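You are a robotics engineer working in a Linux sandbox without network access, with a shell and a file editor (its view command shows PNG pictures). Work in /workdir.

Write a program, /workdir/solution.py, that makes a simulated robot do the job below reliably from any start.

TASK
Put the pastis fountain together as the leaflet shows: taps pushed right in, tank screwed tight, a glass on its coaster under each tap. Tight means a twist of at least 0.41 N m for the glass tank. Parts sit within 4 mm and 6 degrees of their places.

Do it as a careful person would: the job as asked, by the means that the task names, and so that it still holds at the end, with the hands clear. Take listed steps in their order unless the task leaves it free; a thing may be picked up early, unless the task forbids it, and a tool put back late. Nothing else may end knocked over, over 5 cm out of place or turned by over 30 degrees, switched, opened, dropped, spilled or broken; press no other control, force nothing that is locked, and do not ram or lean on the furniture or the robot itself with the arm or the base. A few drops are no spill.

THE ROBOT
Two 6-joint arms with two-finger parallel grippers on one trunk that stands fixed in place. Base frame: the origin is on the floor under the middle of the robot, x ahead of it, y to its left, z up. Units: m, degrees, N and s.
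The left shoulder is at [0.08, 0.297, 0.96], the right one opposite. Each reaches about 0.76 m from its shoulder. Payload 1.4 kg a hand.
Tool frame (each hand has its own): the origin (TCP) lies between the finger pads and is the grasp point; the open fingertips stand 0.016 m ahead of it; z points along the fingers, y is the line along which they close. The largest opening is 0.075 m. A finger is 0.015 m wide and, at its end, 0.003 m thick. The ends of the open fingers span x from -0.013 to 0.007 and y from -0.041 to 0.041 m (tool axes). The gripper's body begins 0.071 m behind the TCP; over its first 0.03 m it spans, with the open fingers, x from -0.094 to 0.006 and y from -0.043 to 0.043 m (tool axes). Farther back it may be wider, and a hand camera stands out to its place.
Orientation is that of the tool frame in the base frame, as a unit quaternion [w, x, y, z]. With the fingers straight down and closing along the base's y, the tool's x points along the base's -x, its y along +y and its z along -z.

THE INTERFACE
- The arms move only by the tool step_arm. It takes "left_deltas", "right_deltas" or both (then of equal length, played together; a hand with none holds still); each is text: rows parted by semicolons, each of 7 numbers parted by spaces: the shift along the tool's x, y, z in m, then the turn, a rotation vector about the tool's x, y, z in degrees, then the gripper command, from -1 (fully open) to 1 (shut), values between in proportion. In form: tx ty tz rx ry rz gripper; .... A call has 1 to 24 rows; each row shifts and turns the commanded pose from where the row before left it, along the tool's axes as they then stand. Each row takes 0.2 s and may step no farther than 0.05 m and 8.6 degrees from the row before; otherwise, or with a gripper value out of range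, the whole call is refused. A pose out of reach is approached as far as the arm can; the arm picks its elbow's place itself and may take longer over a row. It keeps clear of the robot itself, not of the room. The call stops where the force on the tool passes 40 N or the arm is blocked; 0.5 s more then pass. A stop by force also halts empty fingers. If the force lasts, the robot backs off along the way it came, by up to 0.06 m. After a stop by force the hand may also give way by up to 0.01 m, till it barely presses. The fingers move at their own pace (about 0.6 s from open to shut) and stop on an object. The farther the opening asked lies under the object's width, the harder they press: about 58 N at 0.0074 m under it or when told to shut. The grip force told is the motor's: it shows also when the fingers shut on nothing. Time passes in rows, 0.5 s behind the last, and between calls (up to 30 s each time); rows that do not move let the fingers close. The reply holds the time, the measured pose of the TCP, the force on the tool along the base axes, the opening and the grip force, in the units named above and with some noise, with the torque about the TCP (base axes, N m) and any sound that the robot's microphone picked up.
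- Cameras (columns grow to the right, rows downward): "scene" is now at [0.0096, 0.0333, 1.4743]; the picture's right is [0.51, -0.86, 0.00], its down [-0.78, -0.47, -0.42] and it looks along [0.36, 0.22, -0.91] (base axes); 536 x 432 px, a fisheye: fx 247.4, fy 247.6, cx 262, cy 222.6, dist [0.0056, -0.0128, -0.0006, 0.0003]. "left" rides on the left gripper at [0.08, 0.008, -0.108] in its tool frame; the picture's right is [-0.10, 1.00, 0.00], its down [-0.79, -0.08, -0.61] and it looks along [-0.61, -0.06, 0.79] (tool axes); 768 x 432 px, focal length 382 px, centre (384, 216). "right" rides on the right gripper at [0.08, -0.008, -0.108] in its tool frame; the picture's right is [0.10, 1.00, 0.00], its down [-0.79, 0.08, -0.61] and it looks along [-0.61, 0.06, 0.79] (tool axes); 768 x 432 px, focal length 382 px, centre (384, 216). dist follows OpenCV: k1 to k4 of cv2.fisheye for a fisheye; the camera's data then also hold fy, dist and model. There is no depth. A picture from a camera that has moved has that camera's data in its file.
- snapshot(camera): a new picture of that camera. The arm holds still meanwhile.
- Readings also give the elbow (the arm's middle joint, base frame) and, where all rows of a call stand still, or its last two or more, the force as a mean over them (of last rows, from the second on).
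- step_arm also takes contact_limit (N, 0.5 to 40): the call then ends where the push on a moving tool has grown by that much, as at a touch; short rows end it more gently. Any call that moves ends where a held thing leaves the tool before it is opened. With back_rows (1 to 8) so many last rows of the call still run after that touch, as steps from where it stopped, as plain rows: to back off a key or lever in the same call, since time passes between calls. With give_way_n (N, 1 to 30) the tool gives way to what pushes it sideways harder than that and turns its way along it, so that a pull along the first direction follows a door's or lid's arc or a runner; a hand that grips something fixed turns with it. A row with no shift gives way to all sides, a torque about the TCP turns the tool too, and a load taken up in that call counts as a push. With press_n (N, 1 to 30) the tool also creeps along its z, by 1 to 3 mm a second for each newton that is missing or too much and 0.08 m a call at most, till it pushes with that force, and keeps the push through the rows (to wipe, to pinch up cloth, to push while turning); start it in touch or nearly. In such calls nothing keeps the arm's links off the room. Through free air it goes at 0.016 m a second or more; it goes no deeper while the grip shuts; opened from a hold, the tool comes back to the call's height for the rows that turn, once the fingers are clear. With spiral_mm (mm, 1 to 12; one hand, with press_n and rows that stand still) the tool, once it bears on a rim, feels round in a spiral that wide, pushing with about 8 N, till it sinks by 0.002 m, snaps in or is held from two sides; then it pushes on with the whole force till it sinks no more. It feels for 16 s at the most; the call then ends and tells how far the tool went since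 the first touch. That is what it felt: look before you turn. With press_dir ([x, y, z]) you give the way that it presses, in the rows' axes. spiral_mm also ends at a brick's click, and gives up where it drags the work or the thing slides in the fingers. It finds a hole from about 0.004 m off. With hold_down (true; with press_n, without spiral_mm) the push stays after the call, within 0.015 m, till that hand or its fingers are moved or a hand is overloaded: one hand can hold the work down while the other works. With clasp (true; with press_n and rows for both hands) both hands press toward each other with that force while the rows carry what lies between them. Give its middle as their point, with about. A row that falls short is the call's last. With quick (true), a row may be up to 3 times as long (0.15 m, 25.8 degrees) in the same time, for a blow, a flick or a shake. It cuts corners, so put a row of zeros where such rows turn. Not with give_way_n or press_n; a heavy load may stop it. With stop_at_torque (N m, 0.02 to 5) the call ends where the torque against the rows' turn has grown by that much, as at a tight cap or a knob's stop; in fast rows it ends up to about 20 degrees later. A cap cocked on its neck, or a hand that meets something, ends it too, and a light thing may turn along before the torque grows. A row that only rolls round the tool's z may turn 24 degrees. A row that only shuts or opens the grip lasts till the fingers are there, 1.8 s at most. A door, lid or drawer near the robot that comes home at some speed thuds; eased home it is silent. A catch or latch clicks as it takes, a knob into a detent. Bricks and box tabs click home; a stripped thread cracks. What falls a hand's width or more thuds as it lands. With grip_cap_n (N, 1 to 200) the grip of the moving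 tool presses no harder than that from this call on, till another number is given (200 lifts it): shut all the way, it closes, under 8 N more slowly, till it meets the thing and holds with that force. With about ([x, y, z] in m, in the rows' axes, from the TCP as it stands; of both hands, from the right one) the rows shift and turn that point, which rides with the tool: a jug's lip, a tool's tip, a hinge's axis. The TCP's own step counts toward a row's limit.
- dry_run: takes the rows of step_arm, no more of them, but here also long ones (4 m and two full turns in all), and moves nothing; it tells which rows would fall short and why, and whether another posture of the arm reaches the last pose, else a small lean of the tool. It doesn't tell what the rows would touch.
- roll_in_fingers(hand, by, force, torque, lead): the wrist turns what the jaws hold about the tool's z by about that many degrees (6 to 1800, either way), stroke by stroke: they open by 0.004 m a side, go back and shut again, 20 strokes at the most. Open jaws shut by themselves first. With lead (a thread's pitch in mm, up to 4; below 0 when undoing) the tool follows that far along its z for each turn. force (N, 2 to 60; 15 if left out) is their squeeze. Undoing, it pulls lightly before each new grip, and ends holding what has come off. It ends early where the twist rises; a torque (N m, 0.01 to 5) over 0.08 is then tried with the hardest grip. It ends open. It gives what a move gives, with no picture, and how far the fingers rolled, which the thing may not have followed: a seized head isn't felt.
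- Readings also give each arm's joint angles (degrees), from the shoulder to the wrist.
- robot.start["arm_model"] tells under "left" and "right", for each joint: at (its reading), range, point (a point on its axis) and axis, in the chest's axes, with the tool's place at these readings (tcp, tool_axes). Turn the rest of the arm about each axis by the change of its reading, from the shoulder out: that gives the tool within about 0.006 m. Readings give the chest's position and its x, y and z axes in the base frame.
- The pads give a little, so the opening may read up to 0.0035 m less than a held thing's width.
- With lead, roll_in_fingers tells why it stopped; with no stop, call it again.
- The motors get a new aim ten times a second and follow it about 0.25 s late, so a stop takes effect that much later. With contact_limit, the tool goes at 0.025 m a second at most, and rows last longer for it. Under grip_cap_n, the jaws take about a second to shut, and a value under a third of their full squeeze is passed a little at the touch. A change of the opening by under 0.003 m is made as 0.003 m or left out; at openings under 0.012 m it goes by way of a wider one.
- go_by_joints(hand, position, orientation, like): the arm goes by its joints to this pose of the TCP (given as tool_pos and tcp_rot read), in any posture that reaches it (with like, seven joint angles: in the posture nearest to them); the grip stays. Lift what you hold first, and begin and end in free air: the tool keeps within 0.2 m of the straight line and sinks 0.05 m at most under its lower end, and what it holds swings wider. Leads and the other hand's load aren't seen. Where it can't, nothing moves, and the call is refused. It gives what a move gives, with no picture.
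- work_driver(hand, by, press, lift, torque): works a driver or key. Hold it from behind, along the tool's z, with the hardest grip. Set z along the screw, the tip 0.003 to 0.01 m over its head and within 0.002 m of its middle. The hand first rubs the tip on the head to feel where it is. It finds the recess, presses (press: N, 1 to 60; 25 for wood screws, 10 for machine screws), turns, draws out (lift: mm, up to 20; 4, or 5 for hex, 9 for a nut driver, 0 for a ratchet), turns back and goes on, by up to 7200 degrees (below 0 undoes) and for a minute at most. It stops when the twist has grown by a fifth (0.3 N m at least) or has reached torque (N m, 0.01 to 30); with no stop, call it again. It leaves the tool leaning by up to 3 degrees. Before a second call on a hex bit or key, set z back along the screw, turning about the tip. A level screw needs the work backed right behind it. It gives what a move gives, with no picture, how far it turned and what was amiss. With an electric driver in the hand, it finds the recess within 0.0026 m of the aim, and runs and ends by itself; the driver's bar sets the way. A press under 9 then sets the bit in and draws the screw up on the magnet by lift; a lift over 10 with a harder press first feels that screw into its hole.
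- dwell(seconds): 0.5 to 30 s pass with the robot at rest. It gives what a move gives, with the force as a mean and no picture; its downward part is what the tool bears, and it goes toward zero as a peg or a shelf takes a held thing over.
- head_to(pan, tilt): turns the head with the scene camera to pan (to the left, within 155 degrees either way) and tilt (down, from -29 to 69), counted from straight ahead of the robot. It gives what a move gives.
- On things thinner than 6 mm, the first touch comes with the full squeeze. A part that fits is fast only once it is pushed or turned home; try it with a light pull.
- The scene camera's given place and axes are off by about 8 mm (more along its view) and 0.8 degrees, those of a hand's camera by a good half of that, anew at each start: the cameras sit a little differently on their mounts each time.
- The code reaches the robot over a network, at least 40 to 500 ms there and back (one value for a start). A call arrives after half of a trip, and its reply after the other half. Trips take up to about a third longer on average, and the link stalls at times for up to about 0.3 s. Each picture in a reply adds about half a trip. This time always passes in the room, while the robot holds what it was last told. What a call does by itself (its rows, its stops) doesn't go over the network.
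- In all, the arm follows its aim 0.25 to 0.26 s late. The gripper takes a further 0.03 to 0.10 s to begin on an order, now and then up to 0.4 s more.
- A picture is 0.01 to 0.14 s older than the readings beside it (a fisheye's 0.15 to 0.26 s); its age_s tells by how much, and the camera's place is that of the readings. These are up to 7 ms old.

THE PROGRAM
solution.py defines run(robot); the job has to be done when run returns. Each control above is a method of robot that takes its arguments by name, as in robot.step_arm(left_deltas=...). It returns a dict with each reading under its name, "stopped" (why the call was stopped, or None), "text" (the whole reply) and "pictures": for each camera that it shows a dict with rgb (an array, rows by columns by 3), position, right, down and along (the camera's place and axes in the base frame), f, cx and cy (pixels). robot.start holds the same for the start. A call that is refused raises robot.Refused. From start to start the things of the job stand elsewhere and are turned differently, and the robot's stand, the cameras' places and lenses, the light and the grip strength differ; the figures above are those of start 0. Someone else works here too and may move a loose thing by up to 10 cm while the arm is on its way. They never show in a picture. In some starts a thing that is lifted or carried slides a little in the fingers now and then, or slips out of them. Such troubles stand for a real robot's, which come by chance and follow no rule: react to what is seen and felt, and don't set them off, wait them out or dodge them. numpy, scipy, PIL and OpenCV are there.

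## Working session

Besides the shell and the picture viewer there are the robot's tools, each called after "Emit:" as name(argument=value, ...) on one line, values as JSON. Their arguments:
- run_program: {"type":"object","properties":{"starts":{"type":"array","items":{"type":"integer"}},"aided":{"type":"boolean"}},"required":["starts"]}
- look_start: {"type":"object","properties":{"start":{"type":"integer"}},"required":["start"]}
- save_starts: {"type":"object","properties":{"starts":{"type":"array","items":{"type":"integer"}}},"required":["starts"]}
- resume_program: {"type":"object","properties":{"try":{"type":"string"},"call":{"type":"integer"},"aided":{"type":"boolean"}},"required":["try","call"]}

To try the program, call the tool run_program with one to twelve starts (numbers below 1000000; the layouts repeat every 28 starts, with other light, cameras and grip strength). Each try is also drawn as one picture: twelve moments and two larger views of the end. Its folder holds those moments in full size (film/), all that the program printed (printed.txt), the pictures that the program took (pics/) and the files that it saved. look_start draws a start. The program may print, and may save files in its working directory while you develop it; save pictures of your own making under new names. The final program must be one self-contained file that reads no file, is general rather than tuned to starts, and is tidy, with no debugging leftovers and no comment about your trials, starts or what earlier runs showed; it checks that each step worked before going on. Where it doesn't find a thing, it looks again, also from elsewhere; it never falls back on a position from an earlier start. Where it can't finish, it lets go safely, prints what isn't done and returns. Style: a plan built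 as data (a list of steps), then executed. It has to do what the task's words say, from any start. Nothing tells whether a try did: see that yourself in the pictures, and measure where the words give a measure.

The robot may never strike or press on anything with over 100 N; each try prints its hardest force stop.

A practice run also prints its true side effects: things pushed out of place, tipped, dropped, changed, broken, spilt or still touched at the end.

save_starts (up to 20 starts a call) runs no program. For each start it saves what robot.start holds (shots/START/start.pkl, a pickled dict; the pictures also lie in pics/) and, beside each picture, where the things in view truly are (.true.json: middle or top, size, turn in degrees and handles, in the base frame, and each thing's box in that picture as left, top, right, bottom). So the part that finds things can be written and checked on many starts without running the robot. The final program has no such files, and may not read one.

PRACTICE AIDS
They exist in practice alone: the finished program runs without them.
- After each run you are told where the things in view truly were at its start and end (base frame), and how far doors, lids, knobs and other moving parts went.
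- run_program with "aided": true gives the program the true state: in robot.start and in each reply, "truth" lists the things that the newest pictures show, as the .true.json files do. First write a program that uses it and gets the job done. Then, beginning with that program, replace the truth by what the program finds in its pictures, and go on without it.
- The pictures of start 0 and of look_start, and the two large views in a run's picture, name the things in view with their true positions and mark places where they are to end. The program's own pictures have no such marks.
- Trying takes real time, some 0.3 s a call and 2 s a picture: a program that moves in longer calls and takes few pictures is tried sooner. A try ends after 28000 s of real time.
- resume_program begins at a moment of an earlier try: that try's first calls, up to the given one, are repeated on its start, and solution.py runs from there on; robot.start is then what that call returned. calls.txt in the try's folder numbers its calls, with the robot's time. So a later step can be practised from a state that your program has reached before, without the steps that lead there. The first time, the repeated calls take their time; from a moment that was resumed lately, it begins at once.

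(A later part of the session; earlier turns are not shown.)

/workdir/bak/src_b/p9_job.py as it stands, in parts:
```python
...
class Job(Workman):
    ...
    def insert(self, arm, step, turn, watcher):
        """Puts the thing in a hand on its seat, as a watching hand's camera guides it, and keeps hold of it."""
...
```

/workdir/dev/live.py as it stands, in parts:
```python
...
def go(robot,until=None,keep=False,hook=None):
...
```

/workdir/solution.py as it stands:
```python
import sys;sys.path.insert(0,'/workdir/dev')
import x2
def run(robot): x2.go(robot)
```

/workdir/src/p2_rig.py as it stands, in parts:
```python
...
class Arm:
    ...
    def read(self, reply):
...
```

```bash
cd /workdir && sed -n 1,330p src/p9_job.py
```

```text
# ---------------------------------------------------------------- looking and handling

TIGHT = 0.7  # N m to screw the tank to, well over the 0.41 asked for
PITCH = 0.0025
DOUBT = np.array([0.003, 0.003, 0.0018, 0.7, 0.7, 2])  # of the place of a thing that stands: m and degrees


class Workman:
    """The skills that the steps are made of."""

    def __init__(self, robot):
        self.rig = Rig(robot)
        self.room = Room(self.rig.arms)
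        self.lost = []  # things that have to be looked for

    # moving about

    def other(self, arm):
        return self.rig.arms[OTHER[arm.hand]]

    def move(self, arm, tool):
        ends = np.array([arm.joints, arm.chain.solve(tool)])
        self.rig.follow(arm, self.room.way(arm, ends, arm.width, arm.load and (arm.load.kind, arm.load.hold)))

    def park(self, arm):
        parked = mirrored(arm.hand, *PARKED)
        if arm.load:
            parked = pose(parked[:3, 3], spin([0, 0, yaw_of(parked) - yaw_of(arm.tool)]) @ arm.tool[:3, :3])
        if distance(arm.tool, parked) > 0.03:
            self.move(arm, parked)

    # looking

    def survey(self, kinds, change):
        """Looks over the table with both hands from changed outlooks, calibrates the arms and finds the parts."""
        views = []
        for arm in self.rig.arms.values():
            self.rig.line(self.other(arm), mirrored(OTHER[arm.hand], *PARKED), 0.03)
            for outlook in SURVEY:
                self.rig.line(arm, mirrored(arm.hand, *np.add(outlook, change)), 0.03)
                views.append(self.rig.picture(arm))
        self.rig.line(arm, mirrored(arm.hand, *PARKED), 0.03)
        calibrate(views, {hand: fit_mount([view for view in views if view.arm.hand == hand]) for hand in HANDS})
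        self.room.board, things = find_parts(kinds, views)
        self.room.things = things + [Thing(kind, self.room.board @ place) for kind, place in FITTINGS]

    def screens(self, *things):
        return [solid for other in self.room.things if other not in things and other.kind.mass
                and np.linalg.norm(other.middle - things[0].middle) < 0.2 for solid in other.solids]

    def refit(self, things, views, doubt=DOUBT, axes=np.eye(3), least=0.6):
        """Corrects the places of things that stand still, as one body.

        doubt is given along and about some axes, and least is the share of its usual clarity that the fit must have.
        """
        first, level = things[0], np.eye(4)
        if tilt_of(inverse(self.room.board) @ first.place) < 4:
            lean = spin(np.degrees(np.cross(first.place[:3, 2], self.room.board[:3, 2])))
            level = pose(first.middle, lean) @ pose(-first.middle)
        else:
            doubt = np.maximum(doubt, [0, 0, 0, 3, 3, 0])
        fits = (refine([solid for thing in things for solid in thing.solids], level, views, doubt * widen, 16 * widen,
                       pose(first.middle, axes), self.screens(*things)) for widen in (1, 2.5))
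        fit = next(fits)
        if fit.support < 0.7 * first.clarity and (wide := next(fits)).support > max(fit.support + 0.08, 0.7 * first.clarity):
            fit = wide
        if fit.support < least * first.clarity:
            raise Missing(first)
        for thing in things:
            thing.place = fit.place @ thing.place

    def refit_load(self, arm, view):
        """Corrects the pose of the thing in a hand, which may have slid; returns False if other things hide it."""
        thing = arm.load
        screens, points = self.screens(thing), thing.outline(view.eye)
        if view.sees(points, screens).sum() < 0.8 * view.sees(points).sum():
            return False
        doubt = np.array([0.002, 0.0005, 0.002, 1.5, 4, 2] if view.arm is arm else [0.002, 0.002, 0.002, 2, 3, 2])
        close, wide = (refine(thing.shape, thing.place, [view], doubt * widen, 14 * widen, arm.tool @ thing.grip.pad, screens)
                       for widen in (1, 3))
        fit = wide if wide.support > close.support + 0.04 else close
        if fit.support < 0.45 * thing.clarity:
            raise Trouble(f"the {thing.kind.name} does not show in the hand")
        thing.place, thing.hold = fit.place, inverse(arm.tool) @ fit.place
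        return True

    def posts(self, arm, things, way, beside):
        """Tool poses that show things from the side of a way, their costs and their lines of sight.

        They keep clear of some postures of the other arm.
        """
        middle, view, screens = things[0].middle, copy.copy(arm.view), self.screens(*things)
        tools = np.array([shift(*middle) @ turn_z(SIDE[arm.hand] * -heading) @ shift(-back, 0, 0.035) @ pointing(0, lean)
                          for heading in range(-30, 151, 15) for back in (0.08, 0.11, 0.14, 0.18) for lean in (15, 30, 45, 60)])
        sights = middle - (tools @ arm.mount)[:, :3, 3]
        costs = strain(arm, tools, 0, self.room, beside=beside) + 20 * np.linalg.norm(sights, axis=1) + 4 * abs(unit(sights) @ way)
        for index in np.flatnonzero(np.isfinite(costs)):
            view.camera, view.width = tools[index] @ arm.mount, FULL_OPENING
            costs[index] += sum(6 * (1 - view.sees(thing.outline(view.eye), screens).mean()) for thing in things)
        return tools, costs, unit(sights)

    def watch(self, things, way, beside=()):
        """Pictures of things from the side of a way, by a free hand that stays where it took the last one.

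        Given the postures that the other arm will work in, a first picture from elsewhere tells the distance.
        """
        choices = [(arm, *self.posts(arm, things, way, beside)) for arm in self.rig.arms.values() if arm.load is None]
        arm, tools, costs, sights = min(choices, key=lambda own: own[2].min())
        if not np.isfinite(costs.min()):
            raise Trouble(f"the {things[0].kind.name} cannot be seen from the side")
        chosen = [np.argmin(costs)]
        if len(beside):
            costs = self.posts(arm, things, way, beside[:1])[1] + np.where(sights @ sights[chosen[0]] < 0.6, 0, np.inf)
            chosen = [np.argmin(costs)] * bool(np.isfinite(costs.min())) + chosen
        else:
            self.park(self.other(arm))
        return [self.picture_from(arm, tools[index]) for index in chosen]

    def picture_from(self, arm, tool):
        self.move(arm, tool)
        if arm.opening != FULL_OPENING:
            self.rig.fingers(arm, FULL_OPENING)
        return self.rig.picture(arm)

    def overlook(self, point, heading):
        """A picture of a point from well above it, by a free hand that points roughly along a heading; None if none can."""
        choices = np.array(list(itertools.product(range(-60, 61, 20), (-10, 5, 20, 35), (0.2, 0.26, 0.32))))
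        tools = np.array([pose(point) @ pointing(heading + turn, lean) @ shift(0.44 * back + 0.03, 0, -back)
                          for turn, lean, back in choices])
        own = abs(choices[:, 0]) / 20 + 20 * choices[:, 2] + np.where(tools[:, 2, 3] < BOARD_HEIGHT + 0.175, np.inf, 0)
        arms = [arm for arm in self.rig.arms.values() if arm.load is None]
        costs = np.array([own + strain(arm, tools, 0, self.room) for arm in arms])
        if not np.isfinite(costs).any():
            return None
        arm, tool = arms[costs.min(1).argmin()], tools[costs.min(0).argmin()]
        self.park(self.other(arm))
        return self.picture_from(arm, tool)

    def find(self, thing):
        """Looks for a thing that was missed: where it was, near there, then all over the board."""
        board, kind = self.room.board, thing.kind
        others = [own for own in self.room.things if own not in self.lost and own.hold is None]
        was = carry(inverse(board), thing.middle)
        last = was * [1, 1, 0]
        spots = grid((-0.25, 0.22), (-0.55, 0.55), 0.005)
        spots = spots[gap([solid for own in others for solid in own.solids], carry(board, np.insert(spots, 2, 0.005, axis=1))) > 0]
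        around = [last + [x, y, 0] for x, y in ((-0.07, 0.07), (0.07, 0.07), (0.07, -0.07), (-0.07, -0.07))]
        everywhere = np.insert(grid((-0.08, 0.09), (-0.42, 0.43), 0.14), 2, 0, axis=1)
        views = []
        for points, reach in (([was] * 3, 0.13), (around, 0.2), (everywhere, 1.0)):
            taken = [self.overlook(carry(board, point), heading) for point, heading in zip(points, itertools.cycle((-55, 0, 55)))]
            views += filter(None, taken)
            fit = refine(thing.shape, thing.place, nearest_views(views, thing.middle), [0.003] * 3 + [2] * 3, 10,
                         pose(thing.middle), self.screens(thing))
            if fit.support > 0.7 * thing.clarity:
                thing.place, thing.clarity = fit.place, 0.8 * thing.clarity
                return
            near = spots[np.linalg.norm(spots - last[:2], axis=1) < reach]
            for found in pick_out([kind], loose_fits(kind, board, near, views), others):
                thing.place, thing.on_stand = found.place, False
                return
        raise Trouble(f"the {kind.name} cannot be found")

    # handling

    def grasp(self, hold):
        arm, thing, grip = hold.arm, hold.thing, hold.grip
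        self.park(self.other(arm))
        self.rig.fingers(arm, grip.opening)
        for turn in range(3):
            short = thing.place @ hold.tool @ shift(z=-STAND_OFF)
            if turn == 0 or distance(arm.tool, short) > 0.006:
                self.move(arm, short)
                self.refit([thing], [self.rig.picture(arm)])
        goal = thing.place @ hold.tool
        self.rig.line(arm, goal, 0.015)
        self.rig.settle(arm, goal, goal[:3, 1], tolerance=0.0011)
        if distance(arm.tool, goal) < 0.003 + 0.05 * grip.width:
            self.rig.fingers(arm, 0, grip.force)
        if not -0.005 < arm.width - grip.width < 0.003:
            self.release(arm, grip)
            raise Missing(thing)
        off = inverse(arm.tool) @ goal
        arm.load, thing.grip, thing.on_stand = thing, grip, False
        thing.hold = shift(off[0, 3], 0, off[2, 3]) @ inverse(hold.tool)

    def take(self, hold, way_out):
        self.grasp(hold)
        self.rig.line(hold.arm, displaced(hold.arm.tool, way_out), 0.012)
        self.refit_load(hold.arm, self.rig.picture(hold.arm))

    def release(self, arm, grip):
        if arm.load:
            arm.unload()
        self.rig.fingers(arm, grip.opening)
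        self.rig.line(arm, arm.tool @ shift(z=-STAND_OFF), 0.015)

    def lower(self, arm, goal, way_out, force):
        """Moves the tool to a pose against a way out, or until its load is stopped, and presses there."""
        for _ in range(8):
            left = (arm.tool - goal)[:3, 3] @ way_out
            self.rig.line(arm, displaced(goal, way_out * max(left - 0.013, -0.0012)), 0.005, push=0)
            if not 0.0005 < (arm.tool - goal)[:3, 3] @ way_out < left - 0.001:
                break
        self.shove(arm, way_out, force)

    def shove(self, arm, way_out, force):
        """Presses the thing in a hand against a way out until it yields no more, and eases off."""
        with contextlib.suppress(Stopped):
            for _ in range(4):
                before = arm.tool
                self.rig.press(arm, -force * way_out, arm.load.place[:3, 3])
                if distance(arm.tool, before) < 0.002:
                    break
        self.rig.press(arm)

    def turn_for(self, arm, step, seat):
        return best_turn(self.room, arm, (arm.load.kind, arm.load.hold), arm.load.grip.opening, step, seat)

    def set_down(self, arm, place):
        """Stands the thing in a hand on the board."""
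        thing = arm.load
        thing.hold = thing.hold @ inverse(self.turn_for(arm, ON_BOARD, place))
        self.move(arm, shift(z=LIFT) @ place @ inverse(thing.hold))
        self.refit_load(arm, self.rig.picture(arm))
        self.lower(arm, place @ inverse(thing.hold), UP, 1.0)
        self.release(arm, thing.grip)
        self.refit([thing], [self.rig.picture(arm)], 1.6 * DOUBT)

    def transfer(self, thing, place):
        """Moves a thing to a place on the board."""
        hold = best_hold(self.room, thing, ON_BOARD, place)
        self.take(hold, LIFT * UP)
        self.set_down(hold.arm, place)

    def set_aside(self, arm):
        """Stands the thing in a hand on a free spot of the board nearby."""
        thing = arm.load
        places, costs = spare_places(self.room, thing)
        tools = places[:, None] @ thing.kind.turns @ inverse(thing.hold)
        costs += strain(arm, tools, LIFT * UP, self.room, thing.grip.opening).min(1)
        if not np.isfinite(costs.min()):
            raise Trouble(f"the {thing.kind.name} cannot be put down as it is held")
        self.set_down(arm, places[np.argmin(costs)])

    def tighten(self, arm, step, seat):
        """Turns the part in a hand clockwise on its seat, stroke by stroke; returns whether it got tight."""
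        first, grip = arm.tool, arm.load.grip
        axis = pose(carry(first, grip.pad[:3, 3]), seat[:3, :3])
        thread = max((inverse(seat) @ arm.load.place)[2, 3], 0)
        thing, turned, angle, twist = arm.unload(), 0, 0, 0

        def sunk():
            return min(turned * PITCH / 360, thread)

        def posture(angle):
            return arm.chain.solve(axis @ shift(z=-sunk()) @ turn_z(-angle) @ inverse(axis) @ first)

        while twist < TIGHT and turned < 360 * (step.thread / PITCH + 2):
            if angle > step.sweep - 10:
                self.rig.press(arm)
                self.rig.fingers(arm, grip.width + 0.012)
                self.rig.follow(arm, [posture(angle * (1 - share)) for share in eased(14)])
                self.rig.fingers(arm, 0, grip.force)
                angle = 0
            snug = twist > 0.25
            if snug:
                self.rig.fingers(arm, 0)
            way = [posture(angle + more) for more in ((2,) if snug else (4, 8, 12) if turned > 600 else (6, 12, 18))]
            before = arm.joints
            self.rig.follow(arm, way, arm.lead_for(way[-1], -step.force * UP, -twist * snug * UP, axis[:3, 3]))
            twist = -arm.twist(way[-1] - before, axis)
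            gained = -spin_of(arm.tool @ inverse(first))[2] - angle
            angle, turned = angle + gained, turned + gained
            thing.place = seat @ shift(z=thread - sunk())
        self.rig.press(arm)
        thing.place = seat @ shift(z=thread * (twist < TIGHT))
        return twist >= TIGHT


# ---------------------------------------------------------------- putting a part into its seat

APPROACH = (0.0105, 0.007, 0.0035, -0.0005, -0.006, -0.0065, -0.007, -0.0075)  # heights over the seat's mouth


class Insertion:
    """Puts the thing in a hand into a step's seat, in a given turn, as the camera of a watching hand guides it."""

    def __init__(self, job, arm, step, turn, watcher):
        self.job, self.rig, self.arm, self.step, self.turn, self.watcher = job, job.rig, arm, step, turn, watcher
        self.thing = arm.load
        self.probe = np.zeros(3)  # how far aside of the seat's middle the part is offered

    def tool_at(self, out):
        step = self.step
        return self.job.seat(step) @ pose(step.out * (step.thread + out) + self.probe) @ self.turn @ inverse(self.thing.hold)

    def stray(self):
        """How far the part's leading end is aside of its line."""
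        nose = carry(self.thing.hold, self.step.nose)
        return square_to(carry(self.arm.tool, nose) - carry(self.tool_at(0), nose), self.job.way_out(self.step))

    def look(self):
        view = self.rig.picture(self.watcher)
        shown = self.job.refit_load(self.arm, view)
        self.job.sight(self.step, [view], self.watcher is not self.arm)
        return shown

    def back_off(self):
        self.rig.line(self.arm, self.tool_at(self.step.depth + 0.016), 0.009)

    def look_from_above(self):
        """Lifts the part, as far as the arm reaches, over what hides it, and sees how it sits in the hand."""
        raised = displaced(np.tile(self.arm.tool, (4, 1, 1)), np.outer([0.045, 0.03, 0.015, 0], UP))
        self.rig.line(self.arm, raised[np.argmax(leeway(self.arm.chain.solve(raised)) > 0)])
        self.job.refit_load(self.arm, self.rig.picture(self.watcher))
        self.back_off()

    def approach(self):
        """Brings the part into the mouth in short moves, each of which makes up for how the ones before strayed.

        On the rim that draws it toward the middle. Returns the offset that the aims need, or None if it stays there.
        """
        step, offset = self.step, np.zeros(3)
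        for height in APPROACH:
            self.rig.line(self.arm, displaced(self.tool_at(max(step.depth + height, -0.001)), offset), 0.005, push=0)
            offset = np.clip(offset - (0.5 if height > -0.005 else 1.0) * self.stray(), -0.007, 0.007)
            self.look()
```

```bash
cd /workdir && sed -n 331,630p src/p9_job.py
```

```text
            entered = self.job.offset(step)[0] - step.thread < max(step.depth - 0.0035, 0.002)
            if entered or height < -0.005 and np.linalg.norm(self.stray()) < 0.0014:
                return offset
        return None

    def tries(self):
        """Offers the part until it is home; after some misses it is offered a little aside, each time another way."""
        step, arm = self.step, self.arm
        for attempt in range(8):
            if not self.look() and attempt % 3 == 0:
                self.look_from_above()
            self.probe = spin(137 * attempt * step.out) @ [0, 0.0018 * (attempt > 2), 0]
            offset = self.approach()
            if offset is not None:
                self.job.lower(arm, displaced(self.tool_at(0), offset), self.job.way_out(step), step.force)
                self.look()
                out, aside, _ = self.job.offset(step)
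                if out - step.thread < 0.002 + 0.2 * step.depth and aside < step.slack + 0.0004 * attempt:
                    return
            self.back_off()
        raise Trouble(f"the {step.kind.name} does not go into its seat")

    def run(self):
        """Leaves the hand holding the part in its seat. After trouble it holds it clear, or has let go where it sticks."""
        step, arm = self.step, self.arm
        self.job.move(arm, self.tool_at(step.depth + 0.02))
        try:
            self.tries()
        except Trouble:
            if arm.load and self.job.offset(step)[0] > step.depth / 2:
                self.back_off()
            if arm.load and self.job.offset(step)[0] < step.depth + 0.002:
                self.job.release(arm, arm.load.grip)
            raise


# ---------------------------------------------------------------- the job

SURVEY_CHANGES = [(0, 0, 0, 0, 0), (0.04, 0.02, -0.01, -10, 0), (0.01, -0.04, 0.02, 12, 4)]
TRIES = 6


class Job(Workman):
    """Carries out the steps of a plan."""

    def __init__(self, robot, plan):
        super().__init__(robot)
        self.plan, self.done = plan, []
        self.parts = {}  # the thing that was chosen for each step
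        self.setbacks = collections.Counter()

    # parts and their seats

    def seat(self, step):
        return self.parts[step.base].place @ step.seat

    def way_out(self, step):
        return self.seat(step)[:3, :3] @ step.out

    def offset(self, step):
        """How far a step's part is out of its seat, aside of it and turned from it."""
        error = inverse(self.seat(step)) @ self.parts[step].place
        away = carry(error, step.nose) - step.nose
        turned = min(angle_between(error, turn) for turn in step.kind.turns) if step.kind.period else tilt_of(error)
        return away @ step.out, np.linalg.norm(square_to(away, step.out)), turned

    def at_seat(self, step):
        out, aside, _ = self.offset(step)
        return -0.006 < out < step.hover and aside < 0.012

    def lodged(self, step):
        """Whether a step's part sits in its seat so deep that it must not be pulled, only driven farther."""
        return (step in self.parts and self.parts[step].hold is None and self.at_seat(step)
                and self.offset(step)[0] < max(step.depth / 2, step.thread - 0.001))

    def sight(self, step, views, same_distance=False):
        """Corrects the place of all that is assembled from what pictures show around a step's seat."""
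        marks, before = [self.parts[own] for own in step.marks], self.seat(step)
        doubt = DOUBT * [0.05 if same_distance else 1, 1, 1, 1, 1, 1]
        bearing = np.degrees(np.arctan2(*(marks[0].middle - views[-1].eye)[1::-1]))
        self.refit(marks, views, doubt, spin(bearing * UP), 0.48)
        for own in {*self.done, step}:
            if self.parts[own] not in marks and self.parts[own].hold is None:
                self.parts[own].place = displaced(self.parts[own].place, (self.seat(step) - before)[:3, 3])

    def check(self, step, view):
        """Raises unless a picture shows a step's part in its seat."""
        thing, doubt = self.parts[step], np.array([0.002, 0.002, 0.0012, 2, 2, 2])
        if step.action is not Job.fit and self.lodged(step):
            thing.place = self.seat(step) @ pose(step.out * self.offset(step)[0] / 2)
            doubt[:3] = 0.0004 + 0.003 * step.out
        if step.thread:
            self.refit([self.parts[step.base], thing], [view], least=0.48)
        self.sight(step, [view], bool(step.thread))
        self.refit([thing], [view], doubt, self.seat(step)[:3, :3], 0.48)
        out, aside, turned = self.offset(step)
        lenience = 0.0004 * self.setbacks[step]
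        if out > step.proud + lenience or aside > step.slack + 0.0015 + lenience / 2 or turned > 5.5:
            raise Trouble(f"the {step.kind.name} is not in its seat")
        if thing.kind.period:
            thing.place = min(thing.place @ thing.kind.turns, key=lambda own: angle_between(own, self.seat(step)))

    def verify(self, step, arm):
        """Checks a step from where the hand that did it stands; if that shows too little or a fault, from the side."""
        things, way_out = [self.parts[step.base], self.parts[step]], self.way_out(step)
        square = abs(unit(self.seat(step)[:3, 3] - (arm.tool @ arm.mount)[:3, 3]) @ way_out) < 0.3
        if square or step.action is Job.fit:
            with contextlib.suppress(Trouble):
                return self.check(step, self.rig.picture(arm))
        return self.check(step, self.watch(things, way_out)[0])

    # getting hold of a step's part

    def choose(self, step):
        if step not in self.parts:
            steps = [own for own in self.plan if own.kind is step.kind and own not in self.parts]
            things = [thing for thing in self.room.all_of(step.kind) if thing not in self.parts.values()]
            self.parts[step] = best_part(self.room, things, steps, self.parts[self.plan[0]].place)
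        return self.parts[step]

    def free_hands(self):
        for arm in self.rig.arms.values():
            if arm.load:
                self.set_aside(arm)

    def fetch(self, step):
        """Gets a step's part into a hand; returns that arm and the turn in which to seat the part."""
        for arm in self.rig.arms.values():
            if arm.load and arm.load is self.parts.get(step):
                with contextlib.suppress(Trouble):
                    self.park(self.other(arm))
                    return arm, self.turn_for(arm, step, self.seat(step))
        self.free_hands()
        thing = self.choose(step)
        place = None if self.at_seat(step) else stopover(self.room, thing, step, self.seat(step))[1]
        if place is not None:
            self.transfer(thing, place)
        hold = best_hold(self.room, thing, step, self.seat(step))
        self.take(hold, self.way_out(step) * step.hover if self.at_seat(step) else LIFT * UP)
        return hold.arm, self.turn_for(hold.arm, step, self.seat(step))

    def grasp_in_place(self, step):
        self.free_hands()
        hold = hold_in_place(self.room, self.parts[step], step)
        self.grasp(hold)
        return hold.arm

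    # the actions of the plan

    def stand(self, step):
        """Stands the foot where the hands can do the later steps."""
        self.free_hands()
        self.parts = {step: self.room.all_of(FOOT)[0]}
        for thing, place in arrangement(self.room, self.plan[1:]):
            self.transfer(thing, place)

    def fit(self, step):
        """Takes a part and puts it on its seat."""
        arm, turn = self.fetch(step)
        Insertion(self, arm, step, turn, arm).run()
        self.release(arm, arm.load.grip)
        self.verify(step, arm)

    def plug(self, step):
        """Takes a tap and pushes it right in."""
        if self.lodged(step):
            arm = self.grasp_in_place(step)
            self.shove(arm, self.way_out(step), step.force)
        else:
            arm, turn = self.fetch(step)
            Insertion(self, arm, step, turn, arm).run()
        self.release(arm, arm.load.grip)
        self.verify(step, arm)

    def screw(self, step):
        """Takes the tank, sets it on the thread while the other hand's camera watches, and turns it tight."""
        if self.lodged(step):
            arm = self.grasp_in_place(step)
        else:
            arm, turn = self.fetch(step)
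            seated = self.seat(step) @ turn
            sweep = np.array([seated @ turn_z(-share * step.sweep) @ inverse(arm.load.hold) for share in (0, 0.5, 1)])
            views = self.watch([self.parts[step.base], Thing(step.kind, seated)], UP, [arm.joints, *arm.chain.solve(sweep)])
            self.sight(step, views)
            Insertion(self, arm, step, turn, self.other(arm)).run()
        grip = arm.load.grip
        tight = self.tighten(arm, step, self.seat(step))
        self.release(arm, grip)
        self.verify(step, arm)
        if not tight:
            raise Trouble(f"the {step.kind.name} does not get tight")

    # running the plan

    def look_over(self):
        """Surveys the table, and again from other outlooks while something is not found."""
        for change in SURVEY_CHANGES[:-1]:
            with contextlib.suppress(Trouble):
                return self.survey([step.kind for step in self.plan], change)
        return self.survey([step.kind for step in self.plan], SURVEY_CHANGES[-1])

    def riders(self, thing):
        """The steps that have put parts on a thing, or on those parts."""
        found = []
        for step in self.done:
            if step.base and self.parts[step.base] in [thing, *(self.parts[own] for own in found)]:
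                found.append(step)
        return found

    def recover(self):
        """Gets empty hands clear, finds what is lost and takes back the steps that no longer hold."""
        for arm in self.rig.arms.values():
            if arm.load is None and arm.opening == 0:
                self.rig.fingers(arm, min(arm.width + 0.02, FULL_OPENING))
                with contextlib.suppress(Trouble):
                    self.rig.line(arm, arm.tool @ shift(z=-STAND_OFF))
        while self.lost:
            thing, before = self.lost[0], self.lost[0].place
            riders = self.riders(thing)
            self.lost += [self.parts[step] for step in riders if self.parts[step] not in self.lost]
            self.find(thing)
            if thing.kind.period:
                thing.place = min(thing.place @ thing.kind.turns, key=lambda own: angle_between(own, before))
            self.lost.remove(thing)
            for step in riders:
                self.parts[step].place = self.seat(step)
                if distance(thing.place, before) < 0.008:
                    self.lost.remove(self.parts[step])
            self.done = [step for step in self.done if not step.base or self.at_seat(step)]
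            if thing.kind is FOOT and len(self.done) == 1:
                self.done = []

    def perform(self, step):
        self.recover()
        if step is self.next_step():
            step.action(self, step)
            self.done.append(step)

    def next_step(self):
        return next((step for step in self.plan if step not in self.done), None)

    def work(self):
        self.look_over()
        while step := self.next_step():
            try:
                self.perform(step)
            except (Trouble, ValueError) as trouble:
                self.setbacks[step] += 1
                if self.setbacks[step] == TRIES:
                    raise Trouble(trouble) from trouble
                if isinstance(trouble, Missing) and trouble.thing not in self.lost:
                    self.lost.append(trouble.thing)

    def leave(self):
        """Puts down whatever is held and draws the hands back."""
        for arm in self.rig.arms.values():
            for _ in range(3):
                with contextlib.suppress(Trouble, ValueError):
                    if arm.load:
                        self.set_aside(arm)
                    self.park(arm)

    def run(self):
        try:
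            self.work()
        except Trouble as trouble:
            print(f"Stopped because {trouble}.")
            print("Not done:", ", ".join(step.name for step in self.plan if step not in self.done))
        else:
            print("The fountain is assembled.")
        if self.room.board is not None:
            self.leave()


def leaflet():
    """The steps of the leaflet, in its order."""
    foot = Step("foot", Job.stand, FOOT)
    coasters = [Step(f"{name} coaster", Job.fit, COASTER, foot, shift(x, 0, 0.018), depth=0.001, slack=0.002)
                for name, x in (("first", 0.072), ("second", -0.072))]
    glasses = [Step(f"{name} glass", Job.fit, GLASS, coaster, shift(z=0.004), depth=0.01, slack=0.0018, landmark=foot)
               for name, coaster in zip(("first", "second"), coasters)]
    block = Step("tap block", Job.fit, BLOCK, foot, shift(z=0.122), depth=0.017, force=3)
    taps = [Step(f"{name} tap", Job.plug, TAP, block, turn_z(yaw) @ shift(0.028, 0, 0.012), depth=0.017, force=8,
                 out=(1, 0, 0), proud=0.0016) for name, yaw in (("first", 0), ("second", 180))]
    seal = Step("seal", Job.fit, SEAL, block, shift(z=0.027), depth=0.013)
    tank = Step("tank", Job.screw, TANK, block, shift(z=0.0314), depth=0.003, slack=0.002, thread=0.0075, sweep=75)
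    sieve = Step("sieve", Job.fit, SIEVE, tank, shift(z=0.071), depth=0.029)
    lid = Step("lid", Job.fit, LID, sieve, shift(z=0.0365), depth=0.0065, landmark=tank)
    return [foot, *coasters, *glasses, block, *taps, seal, tank, sieve, lid]


def run(robot):
    Job(robot, leaflet()).run()
```

```bash
cd /workdir && cat > dev/build.py <<'EOF'
import glob,sys
text="".join(open(f).read() for f in sorted(glob.glob('/workdir/src/p*.py')))
out=sys.argv[1] if len(sys.argv)>1 else '/workdir/solution.py'
open(out,'w').write(text)
print(out,len(text.splitlines()),'lines; longest',max(map(len,text.splitlines())))
EOF
cat > dev/stub.py <<'EOF'
import sys;sys.path.insert(0,'/workdir/dev')
import live
def run(robot): live.go(robot, keep=True)
EOF
python3 dev/build.py /workdir/bak/sol_029.py; cp -r src bak/src_d; cat dev/live.py; cat dev/fake.py; cat dev/ed.py
```

```text
/workdir/bak/sol_029.py 2086 lines; longest 145
"""Runs src on the robot with logging, overlays and checkpoints."""
from x1 import *
import cv2,contextlib
_src=open('/workdir/dev/env.py').read();exec(_src[_src.index('def truth'):])
S=types.SimpleNamespace(r=None,log=None,job=None,t0=time.time(),true={},busy=False)
def log(*a): print(S.r.n if S.r else '',*a,file=S.log,flush=True)
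def fmt(x,n=1): return '['+' '.join('%.*f'%(n,v) for v in x)+']'
def wrapm(cls,name):
    def deco(f):
        old=getattr(cls,name);setattr(cls,name,lambda s,*a,**k:f(old,s,*a,**k))
    return deco
_refine=sol.refine
def refine_(solids,guess,views,spread,reach=8,pivot=None,screens=(),*a,**k):
    f=_refine(solids,guess,views,spread,reach,pivot,screens,*a,**k);S.fit=f
    if S.busy and not(S.busy[:4]!='find' and reach>20 and f.support<=S.last+.04):
        S.last=f.support
        p=(guess if pivot is None else pivot)[:3,3];D=f.place@inverse(guess)
        log('  ',S.busy,'%.2f n%d'%(f.support,f.points),fmt((carry(D,p)-p)*1000),fmt(spin_of(D)),'sd',fmt(np.sqrt(np.diag(f.covariance))*[1e3,1e3,1e3,1,1,1]))
        try: os.makedirs('fit',exist_ok=True);cv2.imwrite('fit/%03d_%s.jpg'%(S.r.n,S.busy.replace(' ','_')),draw(views[-1],solids,f.place,size=330,screens=screens))
        except Exception as e: log('draw',e)
    return f
sol.refine=refine_
@wrapm(Job,'refit')
def _(old,s,t,*a,**k):
    S.busy='refit '+t[-1].kind.name
    try: return old(s,t,*a,**k)
    finally: S.busy=False
@wrapm(Job,'refit_load')
def _(old,s,arm,*a,**k):
    S.busy='held '+arm.load.kind.name
    try: return old(s,arm,*a,**k)
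    finally: S.busy=False
@wrapm(Job,'offset')
def _(old,s,step):
    o=old(s,step)
    if o[1]<.03 and step is s.next_step(): log('   offset out %.1f aside %.1f turn %.1f'%(o[0]*1000,o[1]*1000,o[2]),true_offset(s,step))
    return o
def true_of(t):
    T=[x for x in S.r.truth or [] if NAMES.get(x['name']) is t.kind]
    if T:
        x=min(T,key=lambda x:np.linalg.norm(x['centre']-t.middle))
        if np.linalg.norm(x['centre']-t.middle)<.03: return x
def true_offset(s,step):
    a,b=true_of(s.parts[step]),true_of(s.parts[step.base])
    if not(a and b): return ''
    P=s.parts[step.base].place;P=turn_z(b['yaw']+180*round((yaw_of(P)-b['yaw'])/180))
    want=carry(P@step.seat,step.kind.middle)-carry(P,step.base.kind.middle)
    return 'true '+fmt((np.array(a['centre'])-b['centre']-want)*1000)+' tilt %s/%s'%(a['tilt'],b['tilt'])
@wrapm(Rig,'call')
def _(old,s,name,**k):
    r=old(s,name,**k)
    if r.get('stopped') or r.get('sound'): log('  !!',r.get('stopped'),r.get('sound'))
    if name=='snapshot':
        for x in r.get('truth') or []:
            if x['name'] in NAMES:
                L=S.true.setdefault(x['name'],[]);c=np.array(x['centre'])
                if not any(np.linalg.norm(c-o)<.008 for o in L):
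                    L.append(c)
                    if S.job.room.board is not None and not any(t.kind is NAMES[x['name']] and np.linalg.norm(t.middle-c)<.012 for t in S.job.room.things) and x['name']!='yellow parts board': log('  ?? truth',x['name'],x['centre'],x['yaw'],x['tilt'])
    return r
@wrapm(Rig,'fingers')
def _(old,s,arm,opening,*a):
    old(s,arm,opening,*a)
    if opening==0 and not getattr(S,'quiet',0): log('   shut w %.1f %.0fN'%(arm.width*1000,s.reply[arm.hand+'_finger_force']))
@wrapm(Rig,'settle')
def _(old,s,arm,goal,free,point=(0,0,0),**k):
    n=S.r.n;old(s,arm,goal,free,point,**k);log('   settle %d'%(S.r.n-n),fmt((carry(arm.tool,point)-carry(goal,point))*1000),fmt(spin_of(arm.tool@inverse(goal))))
@wrapm(Arm,'twist')
def _(old,s,*a):
    t=old(s,*a);S.tw.append(-t);return t
@wrapm(Job,'tighten')
def _(old,s,*a):
    S.tw=[];S.quiet=1
    try: return old(s,*a)
    finally: S.quiet=0;log('   twist',len(S.tw),' '.join('%.0f'%(100*t) for t in S.tw))
@wrapm(Job,'take')
def _(old,s,h,w):
    log('  take',h.thing.kind.name,h.arm.hand,'grip',GRIPS[h.thing.kind].index(h.grip),'lean %.0f'%(180-tilt_of(h.tool)),fmt(h.thing.middle,3),'tilt %.0f'%tilt_of(h.thing.place));return old(s,h,w)
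@wrapm(Insertion,'stray')
def _(old,s):
    v=old(s)
    if S.r.log[-1][0]!='snapshot': log('   stray',fmt(v*1000))
    return v
@wrapm(Insertion,'approach')
def _(old,s):
    n=S.r.n;o=old(s);log('  approach',(S.r.n-n)//2,'RIM' if o is None else fmt(o*1000));return o
@wrapm(Job,'check')
def _(old,s,step,v):
    log('  check',v.arm.hand);return old(s,step,v)
@wrapm(Job,'survey')
def _(old,s,*a):
    if S.resumed: S.resumed=False;return
    try: old(s,*a)
    except Trouble as e: log('TROUBLE in survey',e);S.troubles.append(str(e));raise
    log('surveyed',' | '.join('%s %s'%(t.kind.name,'%.0f'%(1000*min(np.linalg.norm(c-t.middle) for n,L in S.true.items() if NAMES[n] is t.kind for c in L)) if S.true else fmt(t.middle,3)) for t in s.room.things if t.kind.mass));ck(s,'survey')
_cal=sol.calibrate
def calibrate_(views,*a):
    try: return _cal(views,*a)
    finally:
        if os.environ.get('KEEP',S.keep): dump((views,S.true,None),'survey.pkl')
sol.calibrate=calibrate_;S.keep=False
def ck(s,name):
    with contextlib.redirect_stdout(S.log): checkpoint(S.r,(s.rig,s.room,{k.name:v for k,v in s.parts.items()},[k.name for k in s.done],S.true),name)
@wrapm(Job,'perform')
def _(old,s,step):
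    log('STEP',step.name,'clock %.0f real %.0f'%(S.r.last.get('clock',0),time.time()-S.t0))
    try: old(s,step)
    except (Trouble,ValueError) as e: log('TROUBLE',repr(e),'>'.join([f.name for f in traceback.extract_tb(e.__traceback__) if f.name!='_' and f.name!='<lambda>'][1:]));S.troubles.append('%s: %s'%(step.name,e));raise
    if step not in s.done: return
    if step.kind is FOOT: p=s.parts[step].place;log('  foot at',fmt(p[:2,3],3),'%.0f'%yaw_of(p))
    ck(s,step.name)
    if step.name==S.until: raise SystemExit
@wrapm(Job,'find')
def _(old,s,t):
    log('  find',t.kind.name,fmt(t.middle,3));S.busy='find '+t.kind.name
    try: old(s,t)
    except Trouble as e: log('TROUBLE in find',repr(e));raise
    finally: S.busy=False
    log('  found',fmt(t.middle,3),'tilt %.0f'%tilt_of(t.place),(true_of(t) or {}).get('centre'))
def go(robot,until=None,keep=False,hook=None):
    S.r=r=Logged(robot);S.log=open('log.txt','w');S.troubles=[];S.until=until;S.keep=keep
    st=restore(r)
    if st: r.start=pickle.load(open('/workdir/shots/0/start.pkl','rb'))
    S.job=job=Job(r,leaflet())
    S.resumed=bool(st)
    if st:
        job.rig,job.room,parts,done,S.true=st;job.parts={k:parts[k.name] for k in job.plan if k.name in parts};job.done=[k for k in job.plan if k.name in done]
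    try:
        if hook: hook(job)
        else: job.run()
    except SystemExit: pass
    except Exception: traceback.print_exc(file=S.log);print(traceback.format_exc()[-300:])
    finally: print('done:',[k.name for k in job.done][-1:],S.troubles,'calls',r.n,'real %.0f cpu %.0f mem %.0f'%(time.time()-S.t0,time.process_time(),__import__('resource').getrusage(0).ru_maxrss/1e3));r.save();S.log.flush()
"""Kinematic dry run of the planner on the 28 layouts."""
from plan28 import *
t0=time.time()
class FakeRig(Rig):
    def __init__(s,start): s.arms={h:Arm(h,start) for h in HANDS};s.rows=0
    def send(s,arm,aims,**o): s.rows+=len(aims)
    def put(s,arm,q):
        arm.joints=np.array(q);arm.aim=arm.told.tool(arm.joints)
        if arm.load: arm.load.place=arm.tool@arm.load.hold
    def follow(s,arm,postures,push=None):
        if leeway(np.array(postures)).min()<0: s.notes.append('LIMIT')
        s.rows+=len(postures);s.put(arm,postures[-1])
        if arm.load and len(postures)>6 and push is None: s.top=max(s.top,(arm.chain.tool(np.array(postures))@arm.load.hold)[:,2,3].max())
    def settle(s,arm,goal,*a,**k): s.put(arm,arm.chain.solve(goal))
    def press(s,*a,**k): pass
    def fingers(s,arm,opening,force=200): arm.opening=opening;arm.width=opening or s.want
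    def picture(s,arm): v=arm.view=copy.copy(arm.view);v.camera=arm.tool@arm.mount;v.width=arm.width;return v
class Fake(Job):
    def __init__(s,n,jitter=0):
        st=pickle.load(open(f'/workdir/shots/{n%28}/start.pkl','rb'));s.rig=FakeRig(st);s.plan=leaflet();s.room=Room(s.rig.arms);s.parts={};s.done=[];s.lost=[];s.setbacks=collections.Counter();s.out=[];s.rig.notes=[];s.rig.top=0
        for h,a in s.rig.arms.items(): s.rig.put(a,a.chain.solve(mirrored(h,*PARKED)));a.view=View(a,st['pictures'][h])
        L,B=layout(n%28);s.room.board=B;s.room.things=[Thing(k,p,bool(k.stand)) for k,p in L]+[Thing(k,B@p) for k,p in FITTINGS]
        for k,p in ((BLOCK,shift(-.1,.27)),(SIEVE,shift(0,-.39)),(LID,shift(-.12,-.39)),(TANK,shift(.0,.4)),(SEAL,shift(-.115,.36,.01))):
            if not any(t.kind is k for t in s.room.things): s.room.things.append(Thing(k,B@p,bool(k.stand)))
        if sum(t.kind is GLASS for t in s.room.things)<2: s.room.things.append(Thing(GLASS,B@shift(0.0,.21)))
        for t in s.room.things:
            if t.kind.mass and not t.on_stand: t.place[2,3]=.742
        s.first=[(t.kind,t.place) for t in s.room.things]
    def survey(s,*a): pass
    def refit(s,*a,**k): pass
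    def shove(s,*a,**k): pass
    def refit_load(s,*a,**k): return True
    def check(s,step,v): s.parts[step].place=s.seat(step)
    def take(s,hold,w):
        s.rig.want=hold.grip.width;s.out.append('%s%s%d'%(hold.thing.kind.name[:2],hold.arm.hand[0].upper(),hold.grip.leans[np.argmin([abs(t[2,2]-hold.tool[2,2])+abs(t[2,0]-hold.tool[2,0]) for t in hold.grip.tools])])+('' if hold.grip is GRIPS[hold.thing.kind][0] else "/%d"%GRIPS[hold.thing.kind].index(hold.grip)));super().take(hold,w)
    def tighten(s,arm,step,grip): t=arm.unload();t.place=s.seat(step);return True
    def watch(s,*a):
        V=super().watch(*a);s.out.append('w'+V[0].arm.hand[0]+'/'.join('%.0f'%(1000*np.linalg.norm(v.eye-a[0][0].middle)) for v in V));return V
    def perform(s,step):
        s.step=step;step.action(s,step);s.done.append(step)
        if step.kind is FOOT: p=s.parts[step].place;s.out.append('(%.2f %.2f %d top%.0f oh%.0f %.0fs)'%(p[0,3],p[1,3],yaw_of(p),(s.rig.top-.742)*1000*(s.rig.top>0),1000*overhang(s.room,FOOT,p[None])[0],time.time()-t0))
if __name__=='__main__':
    for n in eval(sys.argv[1]):
        j=Fake(n);t0=time.time()
        try:
            for st in j.plan: j.perform(st)
            j.leave();r=''
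        except Trouble as e: r='FAIL %s: %s'%(j.step.name,e)
        print(n,'%.0fs'%(time.time()-t0),j.rig.rows,' '.join(j.out),set(j.rig.notes) or '',r,'mem %.0f'%(__import__('resource').getrusage(0).ru_maxrss/1e3),flush=True)
def sub(p,a,b):
    import glob
    p=glob.glob(f'/workdir/src/p{p}_*.py')[0];s=open(p).read();assert s.count(a)==1,(p,a,s.count(a));open(p,'w').write(s.replace(a,b))
```

```bash
cd /workdir && ls runs | tail -8; cat dev/x2.py | head -60; cat dev/t23.py; ls dev
```

```text
029_start205
029_start206
029_start208
029_start210
029_start211
029_start212
030_start208
031_start208
from x1 import *
def go(robot):
    st=dict(pickle.load(open('/workdir/shots/0/start.pkl','rb')));st.update({k:v for k,v in robot.start.items() if k!='pictures'})
    a=Arm('right',st);a.opening=0
    def P(r,h='right'): w,x,y,z=r[h+'_tcp_rot'];return pose(r[h+'_tool_pos'],Rotation.from_quat([x,y,z,w]).as_matrix())
    def send(lead):
        r=robot.step_arm(right_deltas=';'.join(a.rows([q0+lead])));before=a.joints;a.read(r)
        print(np.round(a.told.solve(a.aim)-(before if r['stopped'] else a.joints),1),'%.0fmm %.1f'%(1e3*distance(a.aim,a.told.tool(before if r['stopped'] else a.joints)),angle_between(a.aim,a.told.tool(before if r['stopped'] else a.joints))),r['right_force'],(r['stopped'] or '')[:40])
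        if r['stopped']: a.aim=P(r)
        return r['stopped']
    for name,full in (('wrist up',[0,3,2,-13,0,0]),('shoulder up',[0,-7,0,0,0,0]),('elbow up',[0,0,-7,0,0,0]),('arm up',[0,-7,-5.3,0,0,0])):
        print(name);q0=a.joints.copy()
        for s in np.arange(.6,1.3,.15):
            if send(np.array(full)*s): break
        send(np.zeros(6))
    print('long lift');q0=a.joints.copy();T=a.told.tool(q0);lead=np.array([0,-7,-5.3,-11,4,0])
    Q=[q0+lead*s for s in (.3,.6,.8,1)]+[a.told.solve(shift(-z,0,z)@T)+lead for z in np.linspace(.005,.05,12)]
    rows=a.rows(Q);r=robot.step_arm(right_deltas=';'.join(rows));print(len(rows),r['stopped'],r['right_tool_pos'],T[:3,3],r['right_force'])
from x1 import *
out=[]
for run in sorted(glob.glob('/workdir/runs/02[89]_*')):
    L=pickle.load(open(run+'/log.pkl','rb'));r=L[0][2];C={h:Chain(h,r['chest position']) for h in HANDS}
    def P(r,h): w,x,y,z=r[h+'_tcp_rot'];return pose(r[h+'_tool_pos'],Rotation.from_quat([x,y,z,w]).as_matrix())
    aim={h:P(r,h) for h in HANDS};last=r;nb=0
    for i,(n,k,r) in enumerate(L):
        if n!='step_arm': continue
        for h in HANDS:
            if h+'_deltas' in k:
                a0=aim[h].copy();rows=k[h+'_deltas'].split(';')
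                for row in rows: aim[h]=aim[h]@nudge(np.array(row.split(),float))
                m=P(r,h);q=C[h].solve(aim[h]);b=r['stopped'] and 'blocked' in r['stopped']
                lead=q-np.delete((last if b else r)[h+'_joint angles'],2)
                t='%s %d rows%d lead %.0fmm %s q3 %.0f dt %.1f moved %.0f'%(run[-3:],i,len(rows),1e3*distance(aim[h],P(last,h) if b else m),np.round(lead,1),q[2],r['clock']-last['clock'],1e3*distance(m,P(last,h)))
                if b:
                    nb+=1
                    if nb<4: print('BLOCK',t)
                elif not r['stopped']: out.append((np.nan_to_num(abs(lead)),t))
        if r['stopped']: aim={h:P(r,h) for h in HANDS}
        last=r
for j in (1,2,3,4):
    print('joint',j)
    for o in sorted(out,key=lambda o:-o[0][j])[:5 if j==3 else 2]: print('  ',o[1])
__pycache__
a.png
b.png
build.py
cal_cache.py
ck
crop.py
devlog.py
e2.py
ed.py
env.py
f1.py
fake.py
fits.py
fits2.py
g2.py
g_hand.py
g_parts.py
geo.py
harness.py
j2.py
j3.py
j4.py
j5.py
jl.py
jl2.py
kfit.py
kfit2.py
kin0.py
lg.py
lib0.py
live.py
m0.png
m1.png
mask_left.png
mask_right.png
mm.py
mont.py
plan28.py
plot.py
pv.py
sfm.py
stub.py
sup.py
t1.py
t10.py
t11.py
t12.py
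t13.py
t14.py
t15.py
t16.py
t17.py
t18.py
t19.py
t2.py
t20.py
t21.py
t22.py
t23.py
t24.py
t25.py
t26.py
t3.py
t4.py
t5.py
t6.py
t7.py
t8.py
t9.py
tab.py
tm.py
tmpview.py
vw.py
x1.py
x2.py
```

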